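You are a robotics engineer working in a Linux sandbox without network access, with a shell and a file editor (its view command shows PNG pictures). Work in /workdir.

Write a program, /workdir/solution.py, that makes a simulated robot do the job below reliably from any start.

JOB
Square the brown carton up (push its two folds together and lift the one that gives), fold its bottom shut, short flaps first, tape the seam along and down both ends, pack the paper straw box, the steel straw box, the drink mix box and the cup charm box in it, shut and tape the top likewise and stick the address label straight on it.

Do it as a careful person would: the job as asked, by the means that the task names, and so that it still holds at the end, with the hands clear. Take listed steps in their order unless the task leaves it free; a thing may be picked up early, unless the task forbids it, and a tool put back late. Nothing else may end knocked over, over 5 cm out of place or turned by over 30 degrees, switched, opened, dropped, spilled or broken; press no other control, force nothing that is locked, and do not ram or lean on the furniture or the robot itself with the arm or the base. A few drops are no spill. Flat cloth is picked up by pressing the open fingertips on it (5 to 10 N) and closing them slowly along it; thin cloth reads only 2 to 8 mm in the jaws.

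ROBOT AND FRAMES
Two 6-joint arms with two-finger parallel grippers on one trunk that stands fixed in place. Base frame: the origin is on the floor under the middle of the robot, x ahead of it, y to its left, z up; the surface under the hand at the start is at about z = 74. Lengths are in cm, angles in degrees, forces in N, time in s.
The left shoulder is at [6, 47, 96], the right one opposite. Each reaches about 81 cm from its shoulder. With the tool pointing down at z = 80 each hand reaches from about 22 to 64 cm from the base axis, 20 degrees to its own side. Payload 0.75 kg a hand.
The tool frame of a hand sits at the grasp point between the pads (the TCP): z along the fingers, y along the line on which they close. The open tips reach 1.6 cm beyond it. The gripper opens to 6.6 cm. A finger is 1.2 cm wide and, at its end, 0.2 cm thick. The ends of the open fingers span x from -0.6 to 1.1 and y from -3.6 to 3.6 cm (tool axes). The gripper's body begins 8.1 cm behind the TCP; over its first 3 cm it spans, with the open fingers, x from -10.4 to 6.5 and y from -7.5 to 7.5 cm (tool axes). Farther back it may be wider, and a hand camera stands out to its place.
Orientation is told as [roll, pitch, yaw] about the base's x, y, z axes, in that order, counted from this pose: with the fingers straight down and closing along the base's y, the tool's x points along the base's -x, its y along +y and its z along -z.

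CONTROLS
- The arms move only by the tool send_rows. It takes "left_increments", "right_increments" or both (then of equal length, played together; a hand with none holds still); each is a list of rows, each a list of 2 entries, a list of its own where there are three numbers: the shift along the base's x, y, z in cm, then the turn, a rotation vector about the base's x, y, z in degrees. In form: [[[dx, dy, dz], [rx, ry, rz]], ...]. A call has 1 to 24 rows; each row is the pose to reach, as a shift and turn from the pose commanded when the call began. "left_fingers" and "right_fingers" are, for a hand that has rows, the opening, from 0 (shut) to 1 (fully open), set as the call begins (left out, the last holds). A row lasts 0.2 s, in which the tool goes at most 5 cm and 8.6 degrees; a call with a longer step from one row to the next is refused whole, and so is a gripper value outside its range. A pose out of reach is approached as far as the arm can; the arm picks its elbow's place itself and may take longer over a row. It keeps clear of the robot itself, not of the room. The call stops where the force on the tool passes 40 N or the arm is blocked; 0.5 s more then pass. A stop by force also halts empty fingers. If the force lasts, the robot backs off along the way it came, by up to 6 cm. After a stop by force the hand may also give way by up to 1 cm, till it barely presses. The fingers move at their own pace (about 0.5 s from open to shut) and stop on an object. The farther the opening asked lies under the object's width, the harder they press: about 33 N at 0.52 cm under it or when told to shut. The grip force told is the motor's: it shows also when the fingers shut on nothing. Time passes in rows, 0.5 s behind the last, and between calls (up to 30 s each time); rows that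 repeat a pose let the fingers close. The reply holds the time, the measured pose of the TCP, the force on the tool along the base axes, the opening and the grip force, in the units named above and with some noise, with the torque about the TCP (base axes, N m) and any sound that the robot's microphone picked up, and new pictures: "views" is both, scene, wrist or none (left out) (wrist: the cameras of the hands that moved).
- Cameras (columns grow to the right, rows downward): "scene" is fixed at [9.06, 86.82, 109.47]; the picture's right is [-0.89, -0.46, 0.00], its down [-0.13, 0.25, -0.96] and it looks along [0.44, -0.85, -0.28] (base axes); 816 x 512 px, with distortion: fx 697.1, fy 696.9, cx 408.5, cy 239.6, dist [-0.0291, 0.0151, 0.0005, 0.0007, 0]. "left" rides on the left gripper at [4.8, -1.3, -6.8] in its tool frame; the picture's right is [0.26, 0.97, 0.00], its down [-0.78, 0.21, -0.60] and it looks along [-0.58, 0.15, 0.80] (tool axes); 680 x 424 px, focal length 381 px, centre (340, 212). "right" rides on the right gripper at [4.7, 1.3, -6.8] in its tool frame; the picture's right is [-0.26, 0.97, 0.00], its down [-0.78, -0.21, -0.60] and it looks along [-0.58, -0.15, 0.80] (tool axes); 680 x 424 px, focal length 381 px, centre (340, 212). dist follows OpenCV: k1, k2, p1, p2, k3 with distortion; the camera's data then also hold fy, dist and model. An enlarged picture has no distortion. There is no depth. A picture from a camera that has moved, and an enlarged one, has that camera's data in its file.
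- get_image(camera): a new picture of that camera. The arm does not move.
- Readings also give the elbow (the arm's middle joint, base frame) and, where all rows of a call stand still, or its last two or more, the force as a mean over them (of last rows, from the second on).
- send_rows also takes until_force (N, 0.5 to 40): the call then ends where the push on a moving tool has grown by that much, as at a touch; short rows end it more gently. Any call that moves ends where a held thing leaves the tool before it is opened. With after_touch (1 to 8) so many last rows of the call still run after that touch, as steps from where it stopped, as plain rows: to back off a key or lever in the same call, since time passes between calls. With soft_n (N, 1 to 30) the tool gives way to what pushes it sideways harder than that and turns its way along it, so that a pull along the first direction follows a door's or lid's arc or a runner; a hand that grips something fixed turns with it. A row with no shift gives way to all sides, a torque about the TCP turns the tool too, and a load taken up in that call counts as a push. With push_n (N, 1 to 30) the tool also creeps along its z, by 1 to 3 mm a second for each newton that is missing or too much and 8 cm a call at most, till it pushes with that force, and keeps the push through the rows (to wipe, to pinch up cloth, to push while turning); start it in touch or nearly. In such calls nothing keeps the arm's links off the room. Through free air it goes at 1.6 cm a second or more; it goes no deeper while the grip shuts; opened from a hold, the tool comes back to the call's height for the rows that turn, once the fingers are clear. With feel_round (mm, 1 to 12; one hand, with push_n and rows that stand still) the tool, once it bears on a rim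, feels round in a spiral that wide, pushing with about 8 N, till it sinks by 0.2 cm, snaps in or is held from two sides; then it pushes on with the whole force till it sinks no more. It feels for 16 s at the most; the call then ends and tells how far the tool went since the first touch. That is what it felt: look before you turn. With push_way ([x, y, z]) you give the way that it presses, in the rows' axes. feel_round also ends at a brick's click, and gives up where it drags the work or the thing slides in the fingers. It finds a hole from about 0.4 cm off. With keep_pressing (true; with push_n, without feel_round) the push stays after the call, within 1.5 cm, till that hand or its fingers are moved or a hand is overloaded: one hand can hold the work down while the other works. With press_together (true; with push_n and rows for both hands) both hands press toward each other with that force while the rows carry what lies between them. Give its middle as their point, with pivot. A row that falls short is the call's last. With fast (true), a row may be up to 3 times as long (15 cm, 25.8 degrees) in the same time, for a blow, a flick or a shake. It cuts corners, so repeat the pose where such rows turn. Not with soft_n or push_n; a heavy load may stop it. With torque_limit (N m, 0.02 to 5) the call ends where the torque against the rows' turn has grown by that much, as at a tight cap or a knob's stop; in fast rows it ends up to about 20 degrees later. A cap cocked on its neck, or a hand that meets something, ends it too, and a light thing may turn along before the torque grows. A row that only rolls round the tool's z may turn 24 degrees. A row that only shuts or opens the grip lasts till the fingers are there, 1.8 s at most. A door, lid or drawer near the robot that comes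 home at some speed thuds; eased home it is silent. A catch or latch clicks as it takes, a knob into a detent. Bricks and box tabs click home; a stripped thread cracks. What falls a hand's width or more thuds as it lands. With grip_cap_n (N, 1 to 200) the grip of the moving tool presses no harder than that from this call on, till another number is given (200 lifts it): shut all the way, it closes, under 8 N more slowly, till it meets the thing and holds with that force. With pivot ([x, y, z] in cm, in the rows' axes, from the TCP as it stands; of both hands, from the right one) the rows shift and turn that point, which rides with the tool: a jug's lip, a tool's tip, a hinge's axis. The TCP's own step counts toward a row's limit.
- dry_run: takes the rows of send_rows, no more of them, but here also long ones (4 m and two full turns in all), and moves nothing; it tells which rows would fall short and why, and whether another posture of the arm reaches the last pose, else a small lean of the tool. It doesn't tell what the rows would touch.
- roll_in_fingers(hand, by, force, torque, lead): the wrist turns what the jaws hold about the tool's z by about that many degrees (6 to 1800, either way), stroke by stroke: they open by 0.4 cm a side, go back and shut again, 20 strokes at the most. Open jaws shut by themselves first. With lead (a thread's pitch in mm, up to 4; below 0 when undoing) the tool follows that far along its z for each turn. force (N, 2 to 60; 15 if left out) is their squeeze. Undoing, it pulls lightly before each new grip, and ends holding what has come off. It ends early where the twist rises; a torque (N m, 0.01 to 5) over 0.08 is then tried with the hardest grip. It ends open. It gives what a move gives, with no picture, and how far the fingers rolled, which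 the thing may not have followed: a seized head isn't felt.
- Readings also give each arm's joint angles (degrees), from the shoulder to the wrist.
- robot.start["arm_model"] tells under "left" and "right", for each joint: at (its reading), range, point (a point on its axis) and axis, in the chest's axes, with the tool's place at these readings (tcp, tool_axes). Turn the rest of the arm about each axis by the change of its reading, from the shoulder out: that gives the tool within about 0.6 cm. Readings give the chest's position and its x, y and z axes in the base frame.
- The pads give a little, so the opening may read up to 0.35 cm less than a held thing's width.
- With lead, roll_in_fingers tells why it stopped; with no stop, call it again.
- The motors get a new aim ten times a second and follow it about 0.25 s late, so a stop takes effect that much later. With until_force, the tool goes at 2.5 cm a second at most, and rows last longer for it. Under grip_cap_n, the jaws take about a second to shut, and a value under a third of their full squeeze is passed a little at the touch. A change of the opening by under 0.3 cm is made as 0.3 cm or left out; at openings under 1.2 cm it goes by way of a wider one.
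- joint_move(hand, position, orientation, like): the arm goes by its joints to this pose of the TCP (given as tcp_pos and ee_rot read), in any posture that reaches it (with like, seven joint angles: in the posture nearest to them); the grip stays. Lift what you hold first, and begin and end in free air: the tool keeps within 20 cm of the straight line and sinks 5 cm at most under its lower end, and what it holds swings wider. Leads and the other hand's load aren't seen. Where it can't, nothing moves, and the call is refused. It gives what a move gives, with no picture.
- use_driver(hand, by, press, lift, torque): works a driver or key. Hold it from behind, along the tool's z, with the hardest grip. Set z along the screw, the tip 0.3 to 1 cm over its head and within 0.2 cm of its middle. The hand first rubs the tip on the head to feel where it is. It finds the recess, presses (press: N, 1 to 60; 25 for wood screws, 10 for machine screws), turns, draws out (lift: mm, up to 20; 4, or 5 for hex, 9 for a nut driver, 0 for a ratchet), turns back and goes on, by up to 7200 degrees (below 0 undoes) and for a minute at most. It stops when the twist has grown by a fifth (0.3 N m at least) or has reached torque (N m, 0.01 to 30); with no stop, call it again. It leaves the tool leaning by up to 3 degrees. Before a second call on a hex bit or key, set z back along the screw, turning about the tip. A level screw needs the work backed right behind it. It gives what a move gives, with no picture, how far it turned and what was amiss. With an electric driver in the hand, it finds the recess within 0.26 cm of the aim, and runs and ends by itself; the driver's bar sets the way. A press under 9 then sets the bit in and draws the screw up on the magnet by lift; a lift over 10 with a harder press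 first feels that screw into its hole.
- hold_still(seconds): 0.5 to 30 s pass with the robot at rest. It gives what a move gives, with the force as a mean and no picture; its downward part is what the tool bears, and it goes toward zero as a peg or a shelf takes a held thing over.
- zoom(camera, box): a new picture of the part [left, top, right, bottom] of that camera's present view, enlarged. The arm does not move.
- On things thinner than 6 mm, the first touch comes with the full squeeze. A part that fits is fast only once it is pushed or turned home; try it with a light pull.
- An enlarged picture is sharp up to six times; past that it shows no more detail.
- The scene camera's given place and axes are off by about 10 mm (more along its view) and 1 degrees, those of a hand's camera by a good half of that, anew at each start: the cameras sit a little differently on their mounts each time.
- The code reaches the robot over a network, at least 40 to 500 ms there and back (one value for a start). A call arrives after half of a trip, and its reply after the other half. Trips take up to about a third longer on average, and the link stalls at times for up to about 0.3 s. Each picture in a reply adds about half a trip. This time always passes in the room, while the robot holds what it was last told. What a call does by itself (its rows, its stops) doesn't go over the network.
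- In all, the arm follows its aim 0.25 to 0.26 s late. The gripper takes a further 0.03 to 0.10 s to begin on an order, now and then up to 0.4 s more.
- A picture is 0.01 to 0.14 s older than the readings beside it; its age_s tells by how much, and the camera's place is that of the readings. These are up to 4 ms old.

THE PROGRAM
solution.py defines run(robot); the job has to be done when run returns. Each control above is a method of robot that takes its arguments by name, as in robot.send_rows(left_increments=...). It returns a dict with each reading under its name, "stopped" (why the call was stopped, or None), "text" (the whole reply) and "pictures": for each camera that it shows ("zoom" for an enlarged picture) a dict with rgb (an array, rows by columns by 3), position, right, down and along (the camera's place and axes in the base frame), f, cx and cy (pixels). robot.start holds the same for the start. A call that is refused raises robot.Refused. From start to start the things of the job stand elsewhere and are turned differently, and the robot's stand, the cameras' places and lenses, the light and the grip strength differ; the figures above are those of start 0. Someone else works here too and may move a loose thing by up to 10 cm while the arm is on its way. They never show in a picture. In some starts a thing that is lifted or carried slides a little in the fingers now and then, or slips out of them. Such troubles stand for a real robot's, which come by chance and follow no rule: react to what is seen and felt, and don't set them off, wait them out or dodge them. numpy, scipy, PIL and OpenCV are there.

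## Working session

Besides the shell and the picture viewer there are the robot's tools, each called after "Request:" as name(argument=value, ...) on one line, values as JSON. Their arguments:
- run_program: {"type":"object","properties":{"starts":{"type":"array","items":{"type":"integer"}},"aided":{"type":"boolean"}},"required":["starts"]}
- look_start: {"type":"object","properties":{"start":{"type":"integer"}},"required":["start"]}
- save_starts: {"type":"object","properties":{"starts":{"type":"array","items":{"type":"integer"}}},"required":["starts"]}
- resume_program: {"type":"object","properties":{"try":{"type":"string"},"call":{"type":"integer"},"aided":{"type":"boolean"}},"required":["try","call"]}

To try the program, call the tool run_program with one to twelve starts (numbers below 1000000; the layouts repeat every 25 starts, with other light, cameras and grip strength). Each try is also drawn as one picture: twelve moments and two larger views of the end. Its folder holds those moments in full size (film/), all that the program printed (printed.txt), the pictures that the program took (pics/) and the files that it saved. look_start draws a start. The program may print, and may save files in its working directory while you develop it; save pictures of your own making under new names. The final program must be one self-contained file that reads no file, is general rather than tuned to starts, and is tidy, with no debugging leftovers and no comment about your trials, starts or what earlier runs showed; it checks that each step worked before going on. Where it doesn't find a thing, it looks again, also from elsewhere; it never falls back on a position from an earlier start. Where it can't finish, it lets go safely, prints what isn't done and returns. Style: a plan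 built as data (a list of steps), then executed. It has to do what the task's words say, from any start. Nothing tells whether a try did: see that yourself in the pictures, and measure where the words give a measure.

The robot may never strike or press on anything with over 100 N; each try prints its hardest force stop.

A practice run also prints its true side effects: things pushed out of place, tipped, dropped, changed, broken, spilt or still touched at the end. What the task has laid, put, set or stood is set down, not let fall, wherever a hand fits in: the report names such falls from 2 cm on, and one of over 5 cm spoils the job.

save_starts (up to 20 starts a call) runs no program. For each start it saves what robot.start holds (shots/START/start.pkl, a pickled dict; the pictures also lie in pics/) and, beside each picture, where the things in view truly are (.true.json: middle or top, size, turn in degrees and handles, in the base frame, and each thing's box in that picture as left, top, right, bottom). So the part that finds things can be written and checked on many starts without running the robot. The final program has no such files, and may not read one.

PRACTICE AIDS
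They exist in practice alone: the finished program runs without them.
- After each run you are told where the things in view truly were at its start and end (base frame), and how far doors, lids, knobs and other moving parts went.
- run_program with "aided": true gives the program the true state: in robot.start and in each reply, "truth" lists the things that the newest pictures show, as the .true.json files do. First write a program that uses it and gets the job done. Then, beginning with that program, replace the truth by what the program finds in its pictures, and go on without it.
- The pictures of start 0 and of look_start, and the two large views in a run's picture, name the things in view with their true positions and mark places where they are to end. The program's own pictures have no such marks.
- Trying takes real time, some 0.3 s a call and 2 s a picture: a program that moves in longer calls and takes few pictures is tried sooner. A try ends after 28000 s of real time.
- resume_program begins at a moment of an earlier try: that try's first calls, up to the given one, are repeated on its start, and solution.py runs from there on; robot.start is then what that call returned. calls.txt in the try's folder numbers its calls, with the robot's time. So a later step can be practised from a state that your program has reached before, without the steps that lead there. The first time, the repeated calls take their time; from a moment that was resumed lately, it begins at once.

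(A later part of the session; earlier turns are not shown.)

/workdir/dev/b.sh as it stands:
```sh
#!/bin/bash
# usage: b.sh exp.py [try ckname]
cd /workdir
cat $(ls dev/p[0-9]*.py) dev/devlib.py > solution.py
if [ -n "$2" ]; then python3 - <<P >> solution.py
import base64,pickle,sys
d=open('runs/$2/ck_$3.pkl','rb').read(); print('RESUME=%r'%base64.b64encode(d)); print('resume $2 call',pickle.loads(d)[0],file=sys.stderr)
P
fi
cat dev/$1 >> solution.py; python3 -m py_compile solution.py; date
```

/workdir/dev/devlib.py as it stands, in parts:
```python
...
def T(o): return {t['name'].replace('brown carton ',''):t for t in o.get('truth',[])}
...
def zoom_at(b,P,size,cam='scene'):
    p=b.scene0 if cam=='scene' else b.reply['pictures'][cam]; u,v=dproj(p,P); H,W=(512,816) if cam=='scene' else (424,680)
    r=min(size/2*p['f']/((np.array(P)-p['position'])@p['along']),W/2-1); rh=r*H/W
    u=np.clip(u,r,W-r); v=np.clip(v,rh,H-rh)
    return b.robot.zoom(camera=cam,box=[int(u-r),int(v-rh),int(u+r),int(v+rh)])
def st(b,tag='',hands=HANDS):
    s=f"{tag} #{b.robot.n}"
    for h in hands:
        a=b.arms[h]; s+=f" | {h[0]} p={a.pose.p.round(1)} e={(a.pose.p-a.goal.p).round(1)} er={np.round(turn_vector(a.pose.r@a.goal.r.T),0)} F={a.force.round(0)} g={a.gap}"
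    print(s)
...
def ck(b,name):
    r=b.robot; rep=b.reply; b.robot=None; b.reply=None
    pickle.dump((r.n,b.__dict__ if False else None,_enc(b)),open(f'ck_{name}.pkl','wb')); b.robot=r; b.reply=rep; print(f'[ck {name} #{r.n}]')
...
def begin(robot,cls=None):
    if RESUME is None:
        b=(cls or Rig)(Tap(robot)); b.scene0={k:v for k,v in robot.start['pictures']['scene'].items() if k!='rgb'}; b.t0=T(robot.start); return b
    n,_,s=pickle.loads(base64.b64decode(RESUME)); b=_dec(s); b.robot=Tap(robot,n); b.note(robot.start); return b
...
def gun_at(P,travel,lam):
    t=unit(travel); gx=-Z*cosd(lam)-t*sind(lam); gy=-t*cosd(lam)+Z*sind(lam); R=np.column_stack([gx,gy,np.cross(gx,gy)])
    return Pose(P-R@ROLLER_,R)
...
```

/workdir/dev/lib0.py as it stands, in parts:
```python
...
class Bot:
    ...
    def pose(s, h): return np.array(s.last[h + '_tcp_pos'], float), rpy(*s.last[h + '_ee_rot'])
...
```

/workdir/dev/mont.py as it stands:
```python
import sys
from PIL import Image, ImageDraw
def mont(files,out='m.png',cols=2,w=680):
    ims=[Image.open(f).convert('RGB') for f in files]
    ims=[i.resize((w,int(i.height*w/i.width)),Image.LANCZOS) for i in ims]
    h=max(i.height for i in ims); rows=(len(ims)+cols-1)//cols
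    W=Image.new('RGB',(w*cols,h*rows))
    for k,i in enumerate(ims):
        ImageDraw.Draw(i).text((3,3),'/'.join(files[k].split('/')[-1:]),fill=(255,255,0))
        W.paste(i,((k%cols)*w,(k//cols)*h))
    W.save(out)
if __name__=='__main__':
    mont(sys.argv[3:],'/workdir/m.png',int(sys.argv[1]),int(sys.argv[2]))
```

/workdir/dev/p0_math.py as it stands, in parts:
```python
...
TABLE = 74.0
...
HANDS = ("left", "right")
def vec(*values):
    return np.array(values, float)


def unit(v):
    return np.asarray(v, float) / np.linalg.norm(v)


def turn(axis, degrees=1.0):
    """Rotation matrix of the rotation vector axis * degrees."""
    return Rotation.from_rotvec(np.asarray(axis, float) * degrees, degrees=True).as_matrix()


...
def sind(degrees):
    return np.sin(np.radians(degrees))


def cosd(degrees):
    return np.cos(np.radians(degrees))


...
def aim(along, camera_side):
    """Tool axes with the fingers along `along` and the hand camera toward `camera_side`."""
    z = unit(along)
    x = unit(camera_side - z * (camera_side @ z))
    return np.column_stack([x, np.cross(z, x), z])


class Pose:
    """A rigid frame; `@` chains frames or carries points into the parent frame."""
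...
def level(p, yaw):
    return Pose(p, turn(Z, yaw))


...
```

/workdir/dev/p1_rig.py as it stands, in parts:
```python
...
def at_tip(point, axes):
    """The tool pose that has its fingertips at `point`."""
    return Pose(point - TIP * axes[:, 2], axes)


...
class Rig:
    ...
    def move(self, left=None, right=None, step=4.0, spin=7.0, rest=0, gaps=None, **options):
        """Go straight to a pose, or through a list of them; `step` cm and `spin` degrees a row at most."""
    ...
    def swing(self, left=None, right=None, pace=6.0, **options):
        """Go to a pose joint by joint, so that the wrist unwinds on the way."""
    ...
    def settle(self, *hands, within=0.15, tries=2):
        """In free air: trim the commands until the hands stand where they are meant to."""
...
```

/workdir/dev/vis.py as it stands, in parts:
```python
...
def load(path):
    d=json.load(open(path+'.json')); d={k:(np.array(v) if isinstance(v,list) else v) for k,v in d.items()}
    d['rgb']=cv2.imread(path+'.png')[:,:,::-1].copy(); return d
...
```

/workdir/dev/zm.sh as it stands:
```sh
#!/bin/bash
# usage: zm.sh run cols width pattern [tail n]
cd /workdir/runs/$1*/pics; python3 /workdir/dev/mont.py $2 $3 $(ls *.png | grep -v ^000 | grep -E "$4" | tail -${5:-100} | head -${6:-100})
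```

Request:
resume_program(try="017_start0", call=26, aided=true)

```text
start 0: the program ran to its end; ended at 56 s after 14 calls; force stops 0; side effects: parcel left bottom is still touched; parcel gun is still touched; picture: runs/019_start0/film.png
truly, at the start (base frame, cm): brown carton middle [49.2, 4.8, 74.2], turned -95.0 degrees; paper straw box middle [52.5, 44.5, 76.0], turned -4.0 degrees; brown carton inside top [45.0, 5.1, 81.3], turned -95.0 degrees; steel straw box middle [52.0, 37.3, 75.6], turned -4.0 degrees; drink mix box middle [56.7, 29.6, 76.2], turned -4.0 degrees; cup charm box middle [46.3, 30.3, 75.9], turned -4.0 degrees; address label middle [59.3, -26.8, 81.5], turned -80.0 degrees; brown carton back bottom flap middle [39.7, -8.4, 75.1], turned to 0.0 degrees (shut 90.0, open 0.0); brown carton right bottom flap middle [39.8, -12.0, 74.4], turned to -0.0 degrees (shut 90.0, open 0.0); brown carton front bottom flap middle [40.8, 5.5, 74.2], turned to 0.0 degrees (shut 90.0, open 0.0); brown carton left bottom flap middle [41.5, 9.0, 74.8], turned to 0.0 degrees (shut 90.0, open 0.0); white goods tray middle [52.0, 37.2, 74.6], turned -94.0 degrees; brown carton back wall middle [48.0, -9.1, 75.1], turned to 178.0 degrees (shut 90.0, open 0.0); brown carton left wall middle [49.5, 8.3, 74.8], turned to 2.0 degrees (shut 90.0, open 0.0); brown carton back top flap middle [56.4, -9.9, 75.1], turned to 0.0 degrees (shut 90.0, open 0.0); brown carton front top flap middle [57.5, 4.1, 74.2], turned to 0.0 degrees (shut 90.0, open 0.0)
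truly, at the end (base frame, cm): brown carton middle [50.1, 4.3, 74.2], turned -93.0 degrees; paper straw box middle [52.5, 44.5, 76.0], turned -4.0 degrees; steel straw box middle [52.0, 37.3, 75.6], turned -4.0 degrees; drink mix box middle [56.7, 29.6, 76.2], turned -4.0 degrees; cup charm box middle [46.3, 30.3, 75.9], turned -4.0 degrees; address label middle [59.3, -26.8, 81.5], turned -80.0 degrees; brown carton left bottom flap middle [42.3, 8.2, 74.8], turned to 0.4 degrees (shut 90.0, open 0.0); brown carton front bottom flap middle [41.8, 4.7, 74.2], turned to -0.0 degrees (shut 90.0, open 0.0); brown carton left wall middle [50.3, 7.8, 74.8], turned to 2.0 degrees (shut 90.0, open 0.0); red tape gun middle [49.5, -6.7, 91.0], turned 93.0 degrees; brown carton left top flap middle [58.3, 7.4, 74.8], turned to 0.0 degrees (shut 90.0, open 0.0); brown carton front top flap middle [58.5, 3.9, 74.2], turned to 0.0 degrees (shut 90.0, open 0.0); brown carton back bottom flap middle [41.1, -9.3, 75.1], turned to 0.0 degrees (shut 90.0, open 0.0); brown carton back wall middle [49.5, -9.7, 75.1], turned to 178.0 degrees (shut 90.0, open 0.0); white goods tray middle [52.0, 37.2, 74.6], turned -94.0 degrees; brown carton right bottom flap middle [41.3, -12.8, 74.4], turned to -0.0 degrees (shut 90.0, open 0.0)
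truly, parts that move: brown carton back bottom flap turns from 90 (shut) to 0 (open) degrees: 0 at the start, 0 to 0 on the way, 0 at the end; brown carton right bottom flap turns from 90 (shut) to 0 (open) degrees: -0 at the start, -0 to -0 on the way, -0 at the end; brown carton front bottom flap turns from 90 (shut) to 0 (open) degrees: 0 at the start, 0 to 0 on the way, -0 at the end; brown carton left bottom flap turns from 90 (shut) to 0 (open) degrees: 0 at the start, 0 to 0.4 on the way, 0.4 at the end; brown carton back wall turns from 90 (shut) to 0 (open) degrees: 178 at the start, 178 to 178 on the way, 178 at the end; brown carton left wall turns from 90 (shut) to 0 (open) degrees: 2 at the start, 2 to 2.1 on the way, 2 at the end; brown carton back top flap turns from 90 (shut) to 0 (open) degrees: 0 at the start, 0 to 0 on the way, -0 at the end; brown carton front top flap turns from 90 (shut) to 0 (open) degrees: 0 at the start, 0 to 0 on the way, 0 at the end
-2 #29 | r p=[48.4 -3.1 97.1] e=[0.8 0.4 1.1] er=[ 1. -1. -1.] F=[1. 1. 7.] g=2.17
    tq [ 0.42  0.18 -0.04] roller [50.1  9.8 76. ] w=2 C=[50.1, 4.3, 74.2] yaw=-93.0 tilt=0
-4 #31 | r p=[48.4 -3.1 95.6] e=[0.8 0.5 1.6] er=[ 2. -1. -1.] F=[1. 0. 9.] g=2.26
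    tq [0.89 0.31 0.06] roller [50.39 11.85 76.01] =-0 C=[50.1, 4.3, 74.2] yaw=-93.0 tilt=0
-6 #33 | r p=[48.6 -2.7 94.9] e=[0.9 0.8 2.9] er=[ 4. -2. -2.] F=[ 3.  2. 14.] g=2.29
    tq [1.71 0.34 0.11] roller [51.12 12.95 75.97] =-0 C=[50.1, 4.3, 74.2] yaw=-93.0 tilt=0
4 #35 | r p=[48.3 -6.3 95. ] e=[0.7 1.3 3.1] er=[ 4. -2. -2.] F=[6. 7. 7.] g=2.31
    tq [1.68 0.14 0.01] roller [51.13  9.35 76.18] =-0 C=[50.1, 4.3, 74.2] yaw=-93.0 tilt=0
10 #37 | r p=[ 48.4 -12.4  95.1] e=[0.8 1.1 3.1] er=[ 4. -2. -2.] F=[5. 6. 8.] g=2.31
    tq [ 1.78 -0.1  -0.13] roller [51.16  3.37 76.45] =-0 C=[50.1, 4.3, 74.2] yaw=-93.0 tilt=0
[ck laid #38]
lift #39 | r p=[ 48.3 -14.3  98.4] e=[ 0.7  0.3 -0.5] er=[-0.  0.  0.] F=[  2.   1. -11.] g=2.17
    tq [-0.31 -0.15  0.02] roller [49.38 -2.55 76.63] =-0 C=[50.1, 4.3, 74.2] yaw=-93.0 tilt=0
```

```bash
cd /workdir && dev/zm.sh 019 3 520 'zoom' 6
```

```text
(no output)
```

View /workdir/m.png

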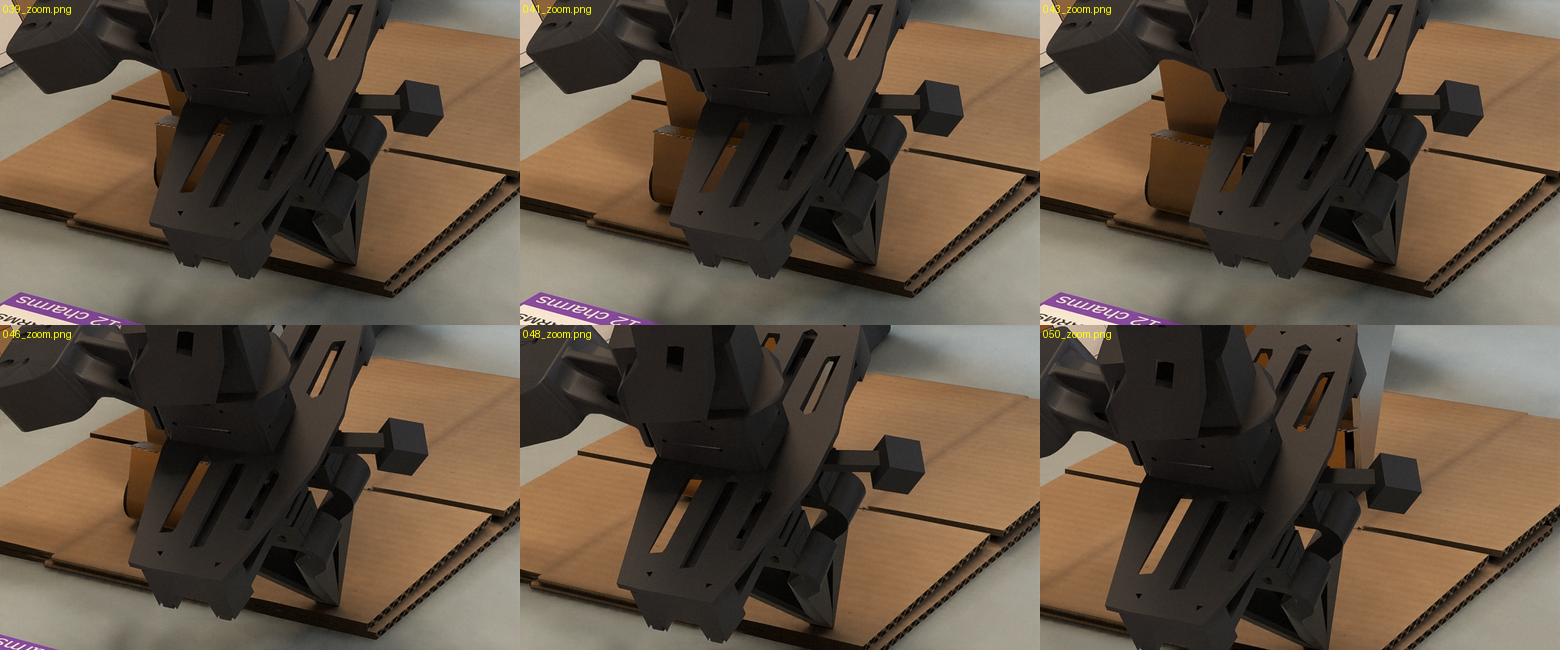

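```bash
cd /workdir && cat > dev/e5.py <<'E'
def run(robot):
    b=begin(robot)
    P=vec(49.5,8,74.9+1.25)
    b.move(left=b.left.goal+20*Z+5*Y,right=gun_at(P+5*Z-14*Y,-Y,35)@b.hold,step=2); st(b); print(b.right.torque)
    zoom_at(b,P-5*Y,30)
E
dev/b.sh e5.py 019_start0 laid
```

```text
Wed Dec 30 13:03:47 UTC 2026resume 019_start0 call 38
```

Request:
resume_program(try="019_start0", call=38)

```text
start 0: the program ran to its end; ended at 56 s after 2 calls; force stops 0; side effects: parcel gun is still touched; picture: runs/020_start0/film.png
truly, at the start (base frame, cm): brown carton middle [49.2, 4.8, 74.2], turned -95.0 degrees; paper straw box middle [52.5, 44.5, 76.0], turned -4.0 degrees; brown carton inside top [45.0, 5.1, 81.3], turned -95.0 degrees; steel straw box middle [52.0, 37.3, 75.6], turned -4.0 degrees; drink mix box middle [56.7, 29.6, 76.2], turned -4.0 degrees; cup charm box middle [46.3, 30.3, 75.9], turned -4.0 degrees; address label middle [59.3, -26.8, 81.5], turned -80.0 degrees; brown carton back bottom flap middle [39.7, -8.4, 75.1], turned to 0.0 degrees (shut 90.0, open 0.0); brown carton right bottom flap middle [39.8, -12.0, 74.4], turned to -0.0 degrees (shut 90.0, open 0.0); brown carton front bottom flap middle [40.8, 5.5, 74.2], turned to 0.0 degrees (shut 90.0, open 0.0); brown carton left bottom flap middle [41.5, 9.0, 74.8], turned to 0.0 degrees (shut 90.0, open 0.0); white goods tray middle [52.0, 37.2, 74.6], turned -94.0 degrees; brown carton back wall middle [48.0, -9.1, 75.1], turned to 178.0 degrees (shut 90.0, open 0.0); brown carton left wall middle [49.5, 8.3, 74.8], turned to 2.0 degrees (shut 90.0, open 0.0); brown carton back top flap middle [56.4, -9.9, 75.1], turned to 0.0 degrees (shut 90.0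, open 0.0); brown carton front top flap middle [57.5, 4.1, 74.2], turned to 0.0 degrees (shut 90.0, open 0.0)
truly, at the end (base frame, cm): brown carton middle [50.1, 4.3, 74.2], turned -93.0 degrees; paper straw box middle [52.5, 44.5, 76.0], turned -4.0 degrees; brown carton inside top [45.9, 4.5, 81.3], turned -93.0 degrees; steel straw box middle [52.0, 37.3, 75.6], turned -4.0 degrees; drink mix box middle [56.7, 29.6, 76.2], turned -4.0 degrees; cup charm box middle [46.3, 30.3, 75.9], turned -4.0 degrees; address label middle [59.3, -26.8, 81.5], turned -80.0 degrees; red tape gun middle [49.6, -9.5, 95.2], turned 93.0 degrees; brown carton left bottom flap middle [42.3, 8.2, 74.8], turned to 0.4 degrees (shut 90.0, open 0.0); brown carton left wall middle [50.2, 7.8, 74.8], turned to 2.0 degrees (shut 90.0, open 0.0); brown carton front bottom flap middle [41.7, 4.7, 74.2], turned to 0.0 degrees (shut 90.0, open 0.0); white goods tray middle [52.0, 37.2, 74.6], turned -94.0 degrees; brown carton left top flap middle [58.2, 7.5, 74.8], turned to 0.0 degrees (shut 90.0, open 0.0); brown carton back wall middle [49.4, -9.6, 75.1], turned to 178.0 degrees (shut 90.0, open 0.0); brown carton right bottom flap middle [41.3, -12.8, 74.4], turned to -0.0 degrees (shut 90.0, open 0.0); label feeder middle [61.9, -26.3, 77.7], turned -80.0 degrees
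truly, parts that move: brown carton back bottom flap turns from 90 (shut) to 0 (open) degrees: 0 at the start, 0 to 0 on the way, 0 at the end; brown carton right bottom flap turns from 90 (shut) to 0 (open) degrees: -0 at the start, -0 to -0 on the way, -0 at the end; brown carton front bottom flap turns from 90 (shut) to 0 (open) degrees: 0 at the start, 0 to 0 on the way, 0 at the end; brown carton left bottom flap turns from 90 (shut) to 0 (open) degrees: 0 at the start, 0 to 0.4 on the way, 0.4 at the end; brown carton back wall turns from 90 (shut) to 0 (open) degrees: 178 at the start, 178 to 178 on the way, 178 at the end; brown carton left wall turns from 90 (shut) to 0 (open) degrees: 2 at the start, 2 to 2.1 on the way, 2 at the end; brown carton back top flap turns from 90 (shut) to 0 (open) degrees: 0 at the start, 0 to 0 on the way, -0 at the end; brown carton front top flap turns from 90 (shut) to 0 (open) degrees: 0 at the start, 0 to 0 on the way, 0 at the end
 #39 | l p=[41.6 20.  94.1] e=[-0.4  0.2 -0.7] er=[ 1.  3. -0.] F=[-0. -2. -5.] g=0.0 | r p=[ 48.5 -17.2 102.6] e=[ 0.9  0.4 -0.4] er=[-0.  0.  0.] F=[  1.   1. -11.] g=2.16
[-0.27 -0.17  0.04]
```

```bash
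cd /workdir && cat runs/019_start0/calls.txt | tail -5 | cut -c1-150; dev/zm.sh 020 1 800 'zoom' 1
```

```text
36 50.6 s zoom
37 52.6 s send_rows
38 52.8 s zoom
39 55.2 s send_rows
40 55.3 s zoom
```

View /workdir/m.png

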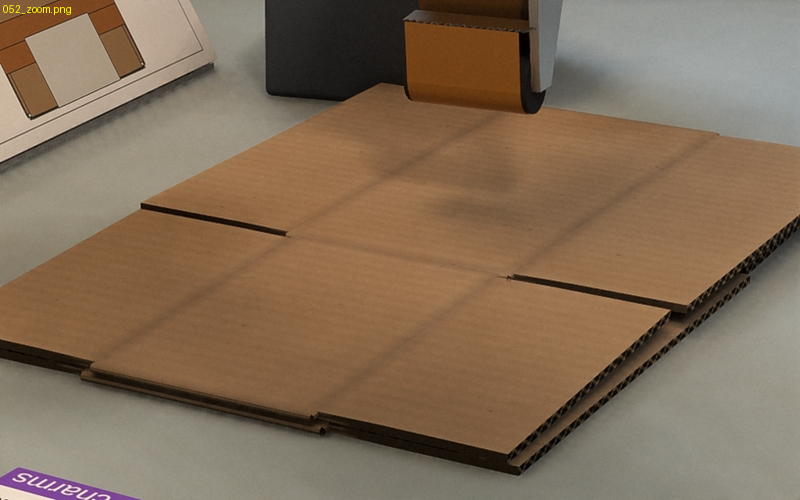

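```bash
cd /workdir && cat > dev/lay.py <<'E'
import json,pickle,glob,numpy as np
for s in range(25):
    t={}
    for f in glob.glob(f'shots/{s}/pics/*.true.json'):
        for x in json.load(open(f))['things']: t[x['name']]=x
    j=json.load(open(f'shots/{s}/pics/000_scene.json'))
    def g(n): 
        x=t.get(n); return '%5.1f %5.1f %4.0f'%(x['centre'][0],x['centre'][1],x['yaw']) if x else ' '*16
    print('%2d'%s,'|',g('brown carton'),'|',g('white goods tray'),'|',g('address label'),'|',g('red tape gun'),'| cam',np.round(j['position']).astype(int),np.round(j['along'],1))
E
python3 dev/lay.py; python3 dev/mont.py 5 330 $(for s in $(seq 0 24); do echo shots/$s/pics/000_scene.png; done)
```

```text
 0 |  49.2   4.8  -95 |  52.0  37.2  -94 |  59.3 -26.8  -80 |                  | cam [  9  87 109] [ 0.4 -0.9 -0.3]
 1 |  49.0   4.2 -103 |  52.3  37.5  -85 |  59.4 -27.0  -90 |                  | cam [ 21 127 110] [ 0.2 -1.  -0.2]
 2 |  48.1   3.2  -87 |  47.4  37.5  -83 |  58.0 -27.1  -89 |                  | cam [ 12  87 112] [ 0.4 -0.9 -0.3]
 3 |  50.5  -6.6  -79 |  48.7  29.0  -96 |  59.2 -37.1  -80 |                  | cam [ 11  77 117] [ 0.4 -0.8 -0.4]
 4 |  49.1  -5.0  -72 |  52.2  28.5  -92 |  59.4 -37.0  -90 |                  | cam [  6  76 107] [ 0.5 -0.8 -0.3]
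 5 |  46.0   8.9  -86 |  42.9  43.5  -83 |  54.1 -22.1  -83 |  45.7 -38.5    0 | cam [ 21  88 133] [ 0.2 -0.8 -0.6]
 6 |  46.4   9.2  -80 |  44.9  42.7  -97 |  54.4 -22.0  -90 |  44.9 -39.5    5 | cam [ 26  90 129] [ 0.2 -0.8 -0.6]
 7 |  47.3  -5.5  -83 |                  |  58.3 -37.3  -86 |                  | cam [  1  73 119] [ 0.5 -0.7 -0.4]
 8 |  47.1  -1.6  -86 |  48.0  32.2  -98 |  60.1 -32.2  -89 |                  | cam [  1  75 123] [ 0.5 -0.8 -0.4]
 9 |  42.4  -5.9  -82 |  45.2  29.2  -97 |  51.0 -36.4  -93 |                  | cam [-26  49 123] [ 0.8 -0.5 -0.4]
10 |  45.6  -1.7  -81 |  42.8  32.3 -100 |  54.3 -32.5  -88 |                  | cam [  4  80 106] [ 0.4 -0.9 -0.3]
11 |  44.8  -5.3  -83 |  46.0  27.9  -80 |  51.8 -36.9  -84 |                  | cam [  9  75 119] [ 0.4 -0.8 -0.4]
12 |  48.4 -11.0  -85 |                  |  56.3 -41.9  -81 |                  | cam [ 29  77 114] [ 0.2 -0.9 -0.3]
13 |  46.0  -6.5  -75 |  42.4  29.2  -94 |  52.9 -37.4  -88 |                  | cam [ 15  78 118] [ 0.3 -0.9 -0.4]
14 |  42.7   4.5  -95 |  42.7  38.7 -103 |  54.4 -27.0  -90 |                  | cam [  3  87 117] [ 0.4 -0.8 -0.4]
15 |  47.8  -6.8 -112 |  51.3  27.9  -80 |  58.6 -36.4  -87 |                  | cam [ 29  79 126] [ 0.2 -0.8 -0.5]
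16 |  44.0   4.0  -90 |  46.8  38.1  -95 |  52.2 -26.4  -86 |                  | cam [-11 111 133] [ 0.4 -0.8 -0.4]
17 |  43.2  -5.4  -96 |                  |  53.3 -37.6  -87 |                  | cam [  6  77 115] [ 0.4 -0.8 -0.4]
18 |  44.0   4.0  -90 |  42.9  36.7  -88 |  52.9 -26.5  -85 |                  | cam [ -9 118 111] [ 0.5 -0.9 -0.2]
19 |  42.6  -6.1 -105 |                  |  51.7 -36.7  -87 |                  | cam [ 11 -74 126] [ 0.4  0.8 -0.5]
20 |  46.5  -1.9  -72 |  42.4  34.0  -74 |  54.4 -32.0  -90 |                  | cam [-14 109 127] [ 0.4 -0.8 -0.3]
21 |  43.2   0.0  -87 |  47.3  32.7  -77 |  54.6 -31.5  -83 |                  | cam [ 12  86 111] [ 0.3 -0.9 -0.3]
22 |  44.2   4.5  -82 |  44.7  37.9  -89 |  54.4 -27.0  -90 |                  | cam [  2  84 110] [ 0.5 -0.8 -0.3]
23 |  42.1  -1.5  -98 |  46.3  32.0  -89 |  54.1 -31.5  -85 |                  | cam [ 10  80 122] [ 0.3 -0.8 -0.4]
24 |  46.5  -0.9  -87 |  42.1  33.7  -74 |  52.0 -32.2  -93 |                  | cam [  7  83 111] [ 0.4 -0.9 -0.3]
```

View /workdir/m.png

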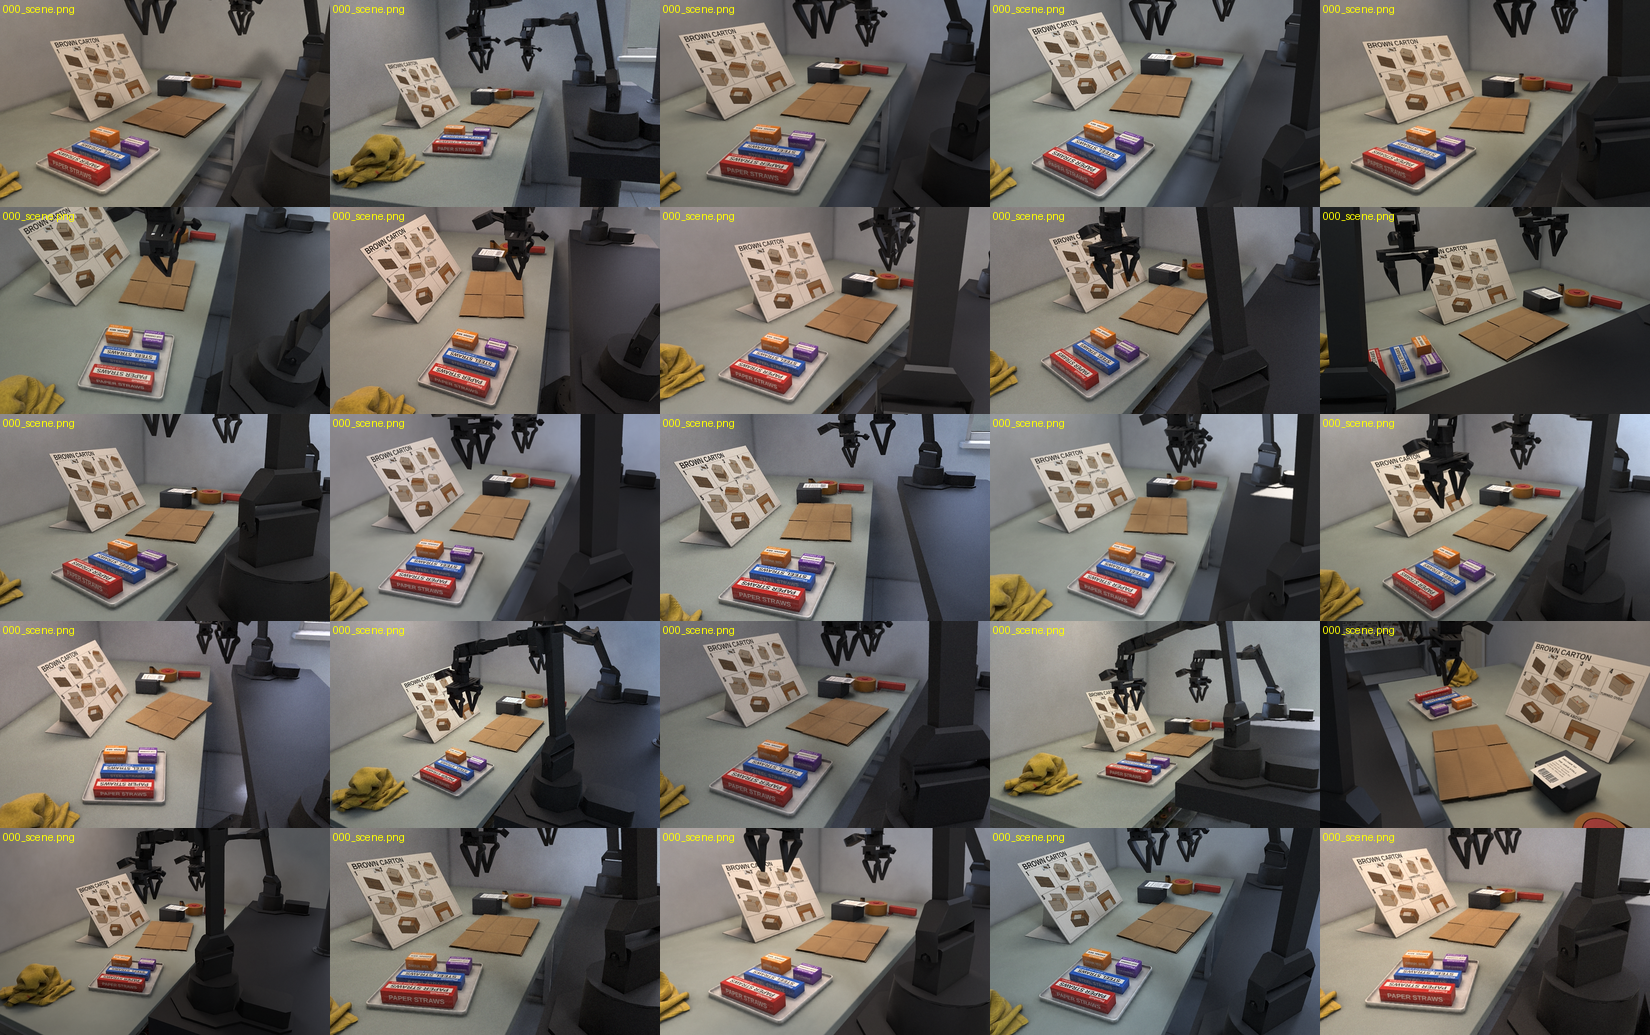

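```bash
cd /workdir && cat > dev/p2_things.py <<'E'


# ---------------------------------------------------------------- the carton

LENGTH, WIDTH, HEIGHT, FLAP, BOARD = 21.0, 14.0, 9.6, 7.0, 0.36
WALLS = ("front", "left", "back", "right")
LONG, SHORT = ("front", "back"), ("left", "right")
ENDS = {"bottom": -1, "top": 1}


class Carton:
    """The carton's own frame: x toward its left wall, y toward its back wall, z from its bottom to its top.

    `opening` is the angle between the front and the end walls (0 flat, 90 square); flaps count from
    0 (in line with the wall) to 90 (shut).
    """

    def __init__(self, pose, opening=90.0, flaps=None):
        self.pose, self.opening = pose, opening
        self.flaps = dict(flaps or {(wall, end): 0.0 for wall in WALLS for end in ENDS})

    def wall(self, name):
        """A frame in the middle of the wall's board: x along the wall, y inward, z toward the top."""
        across = vec(-cosd(self.opening), sind(self.opening), 0)
        middle, along = {"front": (-WIDTH / 2 * across, X), "left": (LENGTH / 2 * X, across),
                         "back": (WIDTH / 2 * across, -X), "right": (-LENGTH / 2 * X, -across)}[name]
        inward = np.cross(Z, along)
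        return self.pose @ Pose(middle - inward * BOARD / 2, np.column_stack([along, inward, Z]))

    def flap(self, wall, end, angle=None):
        """A frame in the middle of the flap's crease: x along it, y to the inner face, z to the free edge."""
        sign = ENDS[end]
        crease = Pose(Z * sign * (HEIGHT / 2 - (BOARD if wall in SHORT else 0)), np.diag([sign, 1, sign]))
        return self.wall(wall) @ crease @ Pose(r=turn(X, -(self.flaps[wall, end] if angle is None else angle)))

    def moved(self, pose):
        return Carton(pose, self.opening, self.flaps)
E
cat >> dev/devlib.py <<'E'
def carton_true(o,prior):
    t=T(o); fl=dict(prior.flaps); th=prior.opening
    for w in WALLS:
        for e in ENDS:
            if f'{w} {e} flap' in t: fl[w,e]=t[f'{w} {e} flap']['now']
    for w in ('left','right','back'):
        if f'{w} wall' in t: th=t[f'{w} wall']['now'] if w!='back' else 180-t[f'{w} wall']['now']
    def mk(x): return Carton(Pose(prior.pose.p+x[:3],turn(x[3:6])@prior.pose.r),th,fl)
    def f(x):
        c=mk(x); r=[x*1e-3]
        if 'brown carton' in t: r.append(c.wall('front').p-t['brown carton']['centre'])
        for w in WALLS:
            if f'{w} wall' in t: r.append(c.wall(w).p-t[f'{w} wall']['centre'])
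            for e in ENDS:
                d=t.get(f'{w} {e} flap')
                if d: F=c.flap(w,e); r+=[F.p-d['pivot'],F@vec(0,0,3.5)-d['centre']]
        return np.concatenate(r)
    s=optimize.least_squares(f,np.zeros(6)); c=mk(s.x); c.err=np.abs(s.fun).max(); return c
def cs(c):
    return f"p={c.pose.p.round(1)} ex={c.pose.r[:,0].round(2)} ez={c.pose.r[:,2].round(2)} open={c.opening:.0f} bot(f,l,b,r)={[round(c.flaps[w,'bottom']) for w in WALLS]} top={[round(c.flaps[w,'top']) for w in WALLS]} err={getattr(c,'err',0):.1f}"
def see(b,tag='',size=55,prior=None):
    prior=prior or b.carton
    o=zoom_at(b,prior.pose.p,size); b.carton=carton_true(o,prior); print(tag,f'#{b.robot.n}',cs(b.carton)); return b.carton
E
cat > dev/e6.py <<'E'
def lean(toward,a,cam=None):
    return aim(-Z*cosd(a)+toward*sind(a),-toward if cam is None else cam)
def run(robot):
    b=begin(robot)
    c=b.t0['brown carton']; F=level([*c['centre'][:2],TABLE],c['yaw']+90); v,u,_=F.r.T
    b.carton=carton_true(robot.start,Carton(Pose(F@vec(0,-7,.7),np.column_stack([u,Z,v])),2)); print(cs(b.carton))
    def L(y,z,a): return at_tip(vec(0,y,z),lean(-Y,a))
    def R(y,z,a=22): return at_tip(vec(0,y,z),lean(Y,a))
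    def arc(a,r=11.5): return R(-10.5-r*cosd(a),12.5*sind(a)-.3)
    b.swing(left=F@L(13,10,8),right=F@R(-26.5,12),gaps=dict(left=5.3,right=5.3))
    b.move(left=F@L(13,2,8),right=F@R(-26.5,2),rest=1); b.settle(*HANDS)
    b.move(left=F@L(13,.1,8),right=F@R(-26.5,-.2),step=1.5); st(b,'down')
    b.move(left=F@L(8,.1,8),right=[F@arc(0)],step=1); st(b,'squeeze')
    b.move(right=[F@arc(a) for a in (10,20,35,45)],step=1.5); st(b,'lift'); see(b,'45')
    G=level([41,-3,TABLE],0)
    b.move(left=G@L(9,1,42),right=G@arc(50),step=1.5,spin=4); st(b,'shift'); see(b,'shift')
    b.move(right=[G@arc(a) for a in (60,70)],step=1.5,rest=1); st(b,'70'); see(b,'70')
    b.move(left=G@L(13,4,42),right=G@arc(25,16),step=1.5); b.move(left=G@L(13,18,20)); c=see(b,'rest')
    ck(b,'rest')
    W=c.wall('front'); G=level([*W.p[:2],TABLE],W.yaw-90)
    pin=lambda x,z: G@at_tip(vec(x,1,z),lean(unit(vec(1,-.5,0)),48))
    b.move(left=[pin(-16,14),pin(-14,2.5)],gaps=dict(left=3),rest=1); b.settle('left')
    b.move(left=[pin(-9.8,2),pin(-9.8,-.6)],step=1.5,rest=1); st(b,'pin'); see(b,'pin')
    ck(b,'pin')
    def arc2(a): return G@R(-10.5-12*cosd(a)-.9*sind(a),12*sind(a)-.9*cosd(a),35)
    b.move(right=G@R(-26,6,35))
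    for top in (90,110,125,140):
        b.move(right=[arc2(a) for a in range(max(30,top-60),top+1,5)],step=1.5,rest=2); st(b,top); see(b,f'at {top}')
        b.move(right=[arc2(a) for a in range(top,top-61,-10)],step=2,rest=2); see(b,'back')
        ck(b,f'o{top}')
E
dev/b.sh e6.py
```

```text
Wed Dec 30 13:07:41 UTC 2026
```

Request:
run_program(starts=[0], aided=true)

```text
start 0: the program ran to its end; ended at 66 s after 37 calls; force stops 0; side effects: parcel left bottom is still touched; picture: runs/021_start0/film.png
truly, at the start (base frame, cm): brown carton middle [49.2, 4.8, 74.2], turned -95.0 degrees; paper straw box middle [52.5, 44.5, 76.0], turned -4.0 degrees; brown carton inside top [45.0, 5.1, 81.3], turned -95.0 degrees; steel straw box middle [52.0, 37.3, 75.6], turned -4.0 degrees; drink mix box middle [56.7, 29.6, 76.2], turned -4.0 degrees; cup charm box middle [46.3, 30.3, 75.9], turned -4.0 degrees; address label middle [59.3, -26.8, 81.5], turned -80.0 degrees; brown carton back bottom flap middle [39.7, -8.4, 75.1], turned to 0.0 degrees (shut 90.0, open 0.0); brown carton right bottom flap middle [39.8, -12.0, 74.4], turned to -0.0 degrees (shut 90.0, open 0.0); brown carton front bottom flap middle [40.8, 5.5, 74.2], turned to 0.0 degrees (shut 90.0, open 0.0); brown carton left bottom flap middle [41.5, 9.0, 74.8], turned to 0.0 degrees (shut 90.0, open 0.0); white goods tray middle [52.0, 37.2, 74.6], turned -94.0 degrees; brown carton back wall middle [48.0, -9.1, 75.1], turned to 178.0 degrees (shut 90.0, open 0.0); brown carton left wall middle [49.5, 8.3, 74.8], turned to 2.0 degrees (shut 90.0, open 0.0); brown carton back top flap middle [56.4, -9.9, 75.1], turned to 0.0 degrees (shut 90.0, open 0.0); brown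 carton front top flap middle [57.5, 4.1, 74.2], turned to 0.0 degrees (shut 90.0, open 0.0)
truly, at the end (base frame, cm): brown carton middle [42.5, 2.8, 74.2], turned -94.0 degrees; paper straw box middle [52.5, 44.5, 76.0], turned -4.0 degrees; brown carton inside top [38.3, 3.1, 81.3], turned -94.0 degrees; steel straw box middle [52.0, 37.3, 75.6], turned -4.0 degrees; drink mix box middle [56.7, 29.6, 76.2], turned -4.0 degrees; cup charm box middle [46.3, 30.3, 75.9], turned -4.0 degrees; address label middle [59.3, -26.8, 81.5], turned -80.0 degrees; brown carton front bottom flap middle [34.1, 3.4, 74.2], turned to -0.0 degrees (shut 90.0, open 0.0); brown carton left bottom flap middle [34.8, 6.9, 74.8], turned to 0.5 degrees (shut 90.0, open 0.0); brown carton left wall middle [42.7, 6.3, 74.8], turned to 2.0 degrees (shut 90.0, open 0.0); brown carton back wall middle [41.5, -11.1, 75.1], turned to 178.0 degrees (shut 90.0, open 0.0); brown carton back top flap middle [49.8, -11.7, 75.0], turned to 0.3 degrees (shut 90.0, open 0.0); brown carton back bottom flap middle [33.1, -10.5, 75.0], turned to 0.3 degrees (shut 90.0, open 0.0); brown carton left top flap middle [50.7, 5.7, 74.8], turned to 0.1 degrees (shut 90.0, open 0.0); brown carton front top flap middle [50.8, 2.2, 74.2], turned to 0.0 degrees (shut 90.0, open 0.0); label feeder middle [61.9, -26.3, 77.7], turned -80.0 degrees
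truly, parts that move: brown carton back bottom flap turns from 90 (shut) to 0 (open) degrees: 0 at the start, 0 to 0.3 on the way, 0.3 at the end; brown carton right bottom flap turns from 90 (shut) to 0 (open) degrees: -0 at the start, -0 to -0 on the way, -0 at the end; brown carton front bottom flap turns from 90 (shut) to 0 (open) degrees: 0 at the start, 0 to 0 on the way, -0 at the end; brown carton left bottom flap turns from 90 (shut) to 0 (open) degrees: 0 at the start, 0 to 0.5 on the way, 0.5 at the end; brown carton back wall turns from 90 (shut) to 0 (open) degrees: 178 at the start, 178 to 178 on the way, 178 at the end; brown carton left wall turns from 90 (shut) to 0 (open) degrees: 2 at the start, 2 to 2 on the way, 2 at the end; brown carton back top flap turns from 90 (shut) to 0 (open) degrees: 0 at the start, 0 to 0.3 on the way, 0.3 at the end; brown carton front top flap turns from 90 (shut) to 0 (open) degrees: 0 at the start, 0 to 0 on the way, 0 at the end
x=[0.07 1.   0.  ] ez=[ 1.   -0.07  0.  ] open=2 bot(f,l,b,r)=[0, 0, 0, 0] top=[0, 0, 0, 0] err=0.1
[ck rest #15]
   >> #17 left hand out of reach, approached as far as the arm can: row 1 (row 1: the arm would meet the robot's body; short by 0.8 cm and 1.0 degrees)
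   >> #18 left hand out of reach, approached as far as the arm can: row 1 (row 1: the arm would meet the robot's body; short by 1.4 cm and 2.0 degrees)
pin #19 | l p=[33.  4. 77.] e=[ 1.2 -1.1  2.5] er=[-3. -3.  0.] F=[-2.  2. 18.] g=2.98 | r p=[ 41.4 -28.1  81.3] e=[0.4 0.5 0.9] er=[ 1. -0. -0.] F=[1. 1. 3.] g=5.29
pin #20 p=[42.  -4.1 74.6] ex=[0.07 1.   0.  ] ez=[ 1.   -0.07  0.  ] open=2 bot(f,l,b,r)=[0, 0, 0, 0] top=[0, 0, 0, 0] err=0.1
[ck pin #20]
90 #22 | l p=[33.  4. 77.] e=[ 1.2 -1.1  2.5] er=[-3. -3.  0.] F=[-1.  2. 17.] g=2.98 | r p=[42.6 -9.2 87.4] e=[1.  0.2 0. ] er=[-0. -1. -0.] F=[-7. -6.  1.] g=5.29
at 90 #23 p=[42.  -4.1 74.6] ex=[0.07 1.   0.  ] ez=[ 1.   -0.07  0.  ] open=2 bot(f,l,b,r)=[0, 0, 0, 0] top=[0, 0, 0, 0] err=0.1
back #25 p=[42.  -4.1 74.6] ex=[0.07 1.   0.  ] ez=[ 1.   -0.07  0.  ] open=2 bot(f,l,b,r)=[0, 0, 0, 0] top=[0, 0, 0, 0] err=0.1
[ck o90 #25]
110 #26 | l p=[33.1  4.  77. ] e=[ 1.3 -1.2  2.5] er=[-3. -3.  0.] F=[-1.  2. 15.] g=2.98 | r p=[42.9 -5.1 86.6] e=[ 1.   0.2 -0.3] er=[-0. -1. -0.] F=[-8. -8.  1.] g=5.29
at 110 #27 p=[42.  -4.1 74.6] ex=[0.07 1.   0.  ] ez=[ 1.   -0.07  0.  ] open=2 bot(f,l,b,r)=[0, 0, 0, 0] top=[0, 0, 0, 0] err=0.1
back #29 p=[42.  -4.1 74.6] ex=[0.07 1.   0.  ] ez=[ 1.   -0.07  0.  ] open=2 bot(f,l,b,r)=[0, 0, 0, 0] top=[0, 0, 0, 0] err=0.1
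[ck o110 #29]
125 #30 | l p=[33.1  4.  77. ] e=[ 1.3 -1.2  2.5] er=[-3. -3.  0.] F=[-0.  1. 15.] g=2.98 | r p=[43.  -2.3 85.2] e=[ 0.9  0.1 -0.5] er=[-1. -1.  0.] F=[-8. -8.  2.] g=5.29
at 125 #31 p=[42.  -4.1 74.6] ex=[0.07 1.   0.  ] ez=[ 1.   -0.07  0.  ] open=2 bot(f,l,b,r)=[0, 0, 0, 0] top=[0, 0, 0, 0] err=0.1
back #33 p=[42.  -4.1 74.6] ex=[0.07 1.   0.  ] ez=[ 1.   -0.07  0.  ] open=2 bot(f,l,b,r)=[0, 0, 0, 0] top=[0, 0, 0, 0] err=0.1
[ck o125 #33]
140 #34 | l p=[33.1  4.  77. ] e=[ 1.4 -1.2  2.5] er=[-3. -3.  0.] F=[-0.  1. 15.] g=2.98 | r p=[43.1  0.1 83.1] e=[ 0.8  0.1 -0.6] er=[-1. -1.  0.] F=[-7. -9.  2.] g=5.29
at 140 #35 p=[42.  -4.1 74.6] ex=[0.07 1.   0.  ] ez=[ 1.   -0.07  0.  ] open=2 bot(f,l,b,r)=[0, 0, 0, 0] top=[0, 0, 0, 0] err=0.1
back #37 p=[42.  -4.1 74.6] ex=[0.07 1.   0.  ] ez=[ 1.   -0.07  0.  ] open=2 bot(f,l,b,r)=[0, 0, 0, 0] top=[0, 0, 0, 0] err=0.1
[ck o140 #37]
```

```bash
cd /workdir && head -14 runs/021_start0/printed.txt | cut -c1-220; dev/zm.sh 021 3 450 'zoom' 100 3
```

```text
p=[48.6 -2.2 74.6] ex=[ 0.08  1.   -0.  ] ez=[ 1.   -0.08  0.  ] open=2 bot(f,l,b,r)=[0, 0, 0, 0] top=[0, 0, 0, 0] err=0.1
down #5 | l p=[50.7 17.8 76.4] e=[ 0.3 -0.1  0.7] er=[-0. -1.  0.] F=[-8.  6.  3.] g=5.29 | r p=[ 47.  -22.2  75.6] e=[ 0.2 -0.1  0.3] er=[ 0. -0. -0.] F=[-7. -4.  5.] g=5.29
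squeeze #6 | l p=[51.3 13.5 76.7] e=[1.4 0.5 1. ] er=[-0. -2.  1.] F=[-12.   9.   5.] g=5.29 | r p=[ 48.7 -19.2  75.6] e=[ 1.4 -1.5  0.4] er=[-0. -1. -2.] F=[-11. -13.   9.] g=5.26
lift #7 | l p=[51.6 13.7 77.4] e=[1.7 0.7 1.7] er=[-0. -2.  1.] F=[-7. 10. 14.] g=5.35 | r p=[ 50.1 -17.7  82.9] e=[ 2.6 -3.4 -1.2] er=[-2. -0. -2.] F=[ -1. -13.  -6.] g=5.26
45 #8 p=[50.1  0.4 78.2] ex=[ 0.05  0.98 -0.2 ] ez=[ 1.   -0.05 -0.  ] open=2 bot(f,l,b,r)=[0, 0, 0, 0] top=[0, 0, 0, 0] err=0.1
shift #9 | l p=[44.3  8.5 78.2] e=[3.3 1.4 2. ] er=[-0. -4.  3.] F=[9. 3. 2.] g=5.25 | r p=[ 42.2 -22.1  84.9] e=[ 1.1 -0.6  0.2] er=[-0. -1. -1.] F=[ 8.  0. -3.] g=5.29
shift #10 p=[43.6 -4.5 79.2] ex=[ 0.06  0.96 -0.26] ez=[ 1.   -0.06  0.  ] open=2 bot(f,l,b,r)=[0, 0, 0, 0] top=[0, 0, 0, 0] err=0.1
70 #11 | l p=[44.2  8.4 78.5] e=[3.2 1.3 2.3] er=[-1. -4.  3.] F=[5. 7. 9.] g=5.26 | r p=[ 44.  -21.4  87. ] e=[ 3.  -3.4  0.1] er=[-2. -1. -3.] F=[ -9. -23.   3.] g=5.28
70 #12 p=[44.1 -4.  80.2] ex=[ 0.03  0.95 -0.32] ez=[ 1.   -0.03  0.  ] open=2 bot(f,l,b,r)=[0, 0, 0, 0] top=[0, 0, 0, 0] err=0.1
rest #15 p=[42.  -4.1 74.6] ex=[0.07 1.   0.  ] ez=[ 1.   -0.07  0.  ] open=2 bot(f,l,b,r)=[0, 0, 0, 0] top=[0, 0, 0, 0] err=0.1
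[ck rest #15]
   >> #17 left hand out of reach, approached as far as the arm can: row 1 (row 1: the arm would meet the robot's body; short by 0.8 cm and 1.0 degrees)
   >> #18 left hand out of reach, approached as far as the arm can: row 1 (row 1: the arm would meet the robot's body; short by 1.4 cm and 2.0 degrees)
pin #19 | l p=[33.  4. 77.] e=[ 1.2 -1.1  2.5] er=[-3. -3.  0.] F=[-2.  2. 18.] g=2.98 | r p=[ 41.4 -28.1  81.3] e=[0.4 0.5 0.9] er=[ 1. -0. -0.] F=[1. 1. 3.] g=5.29
```

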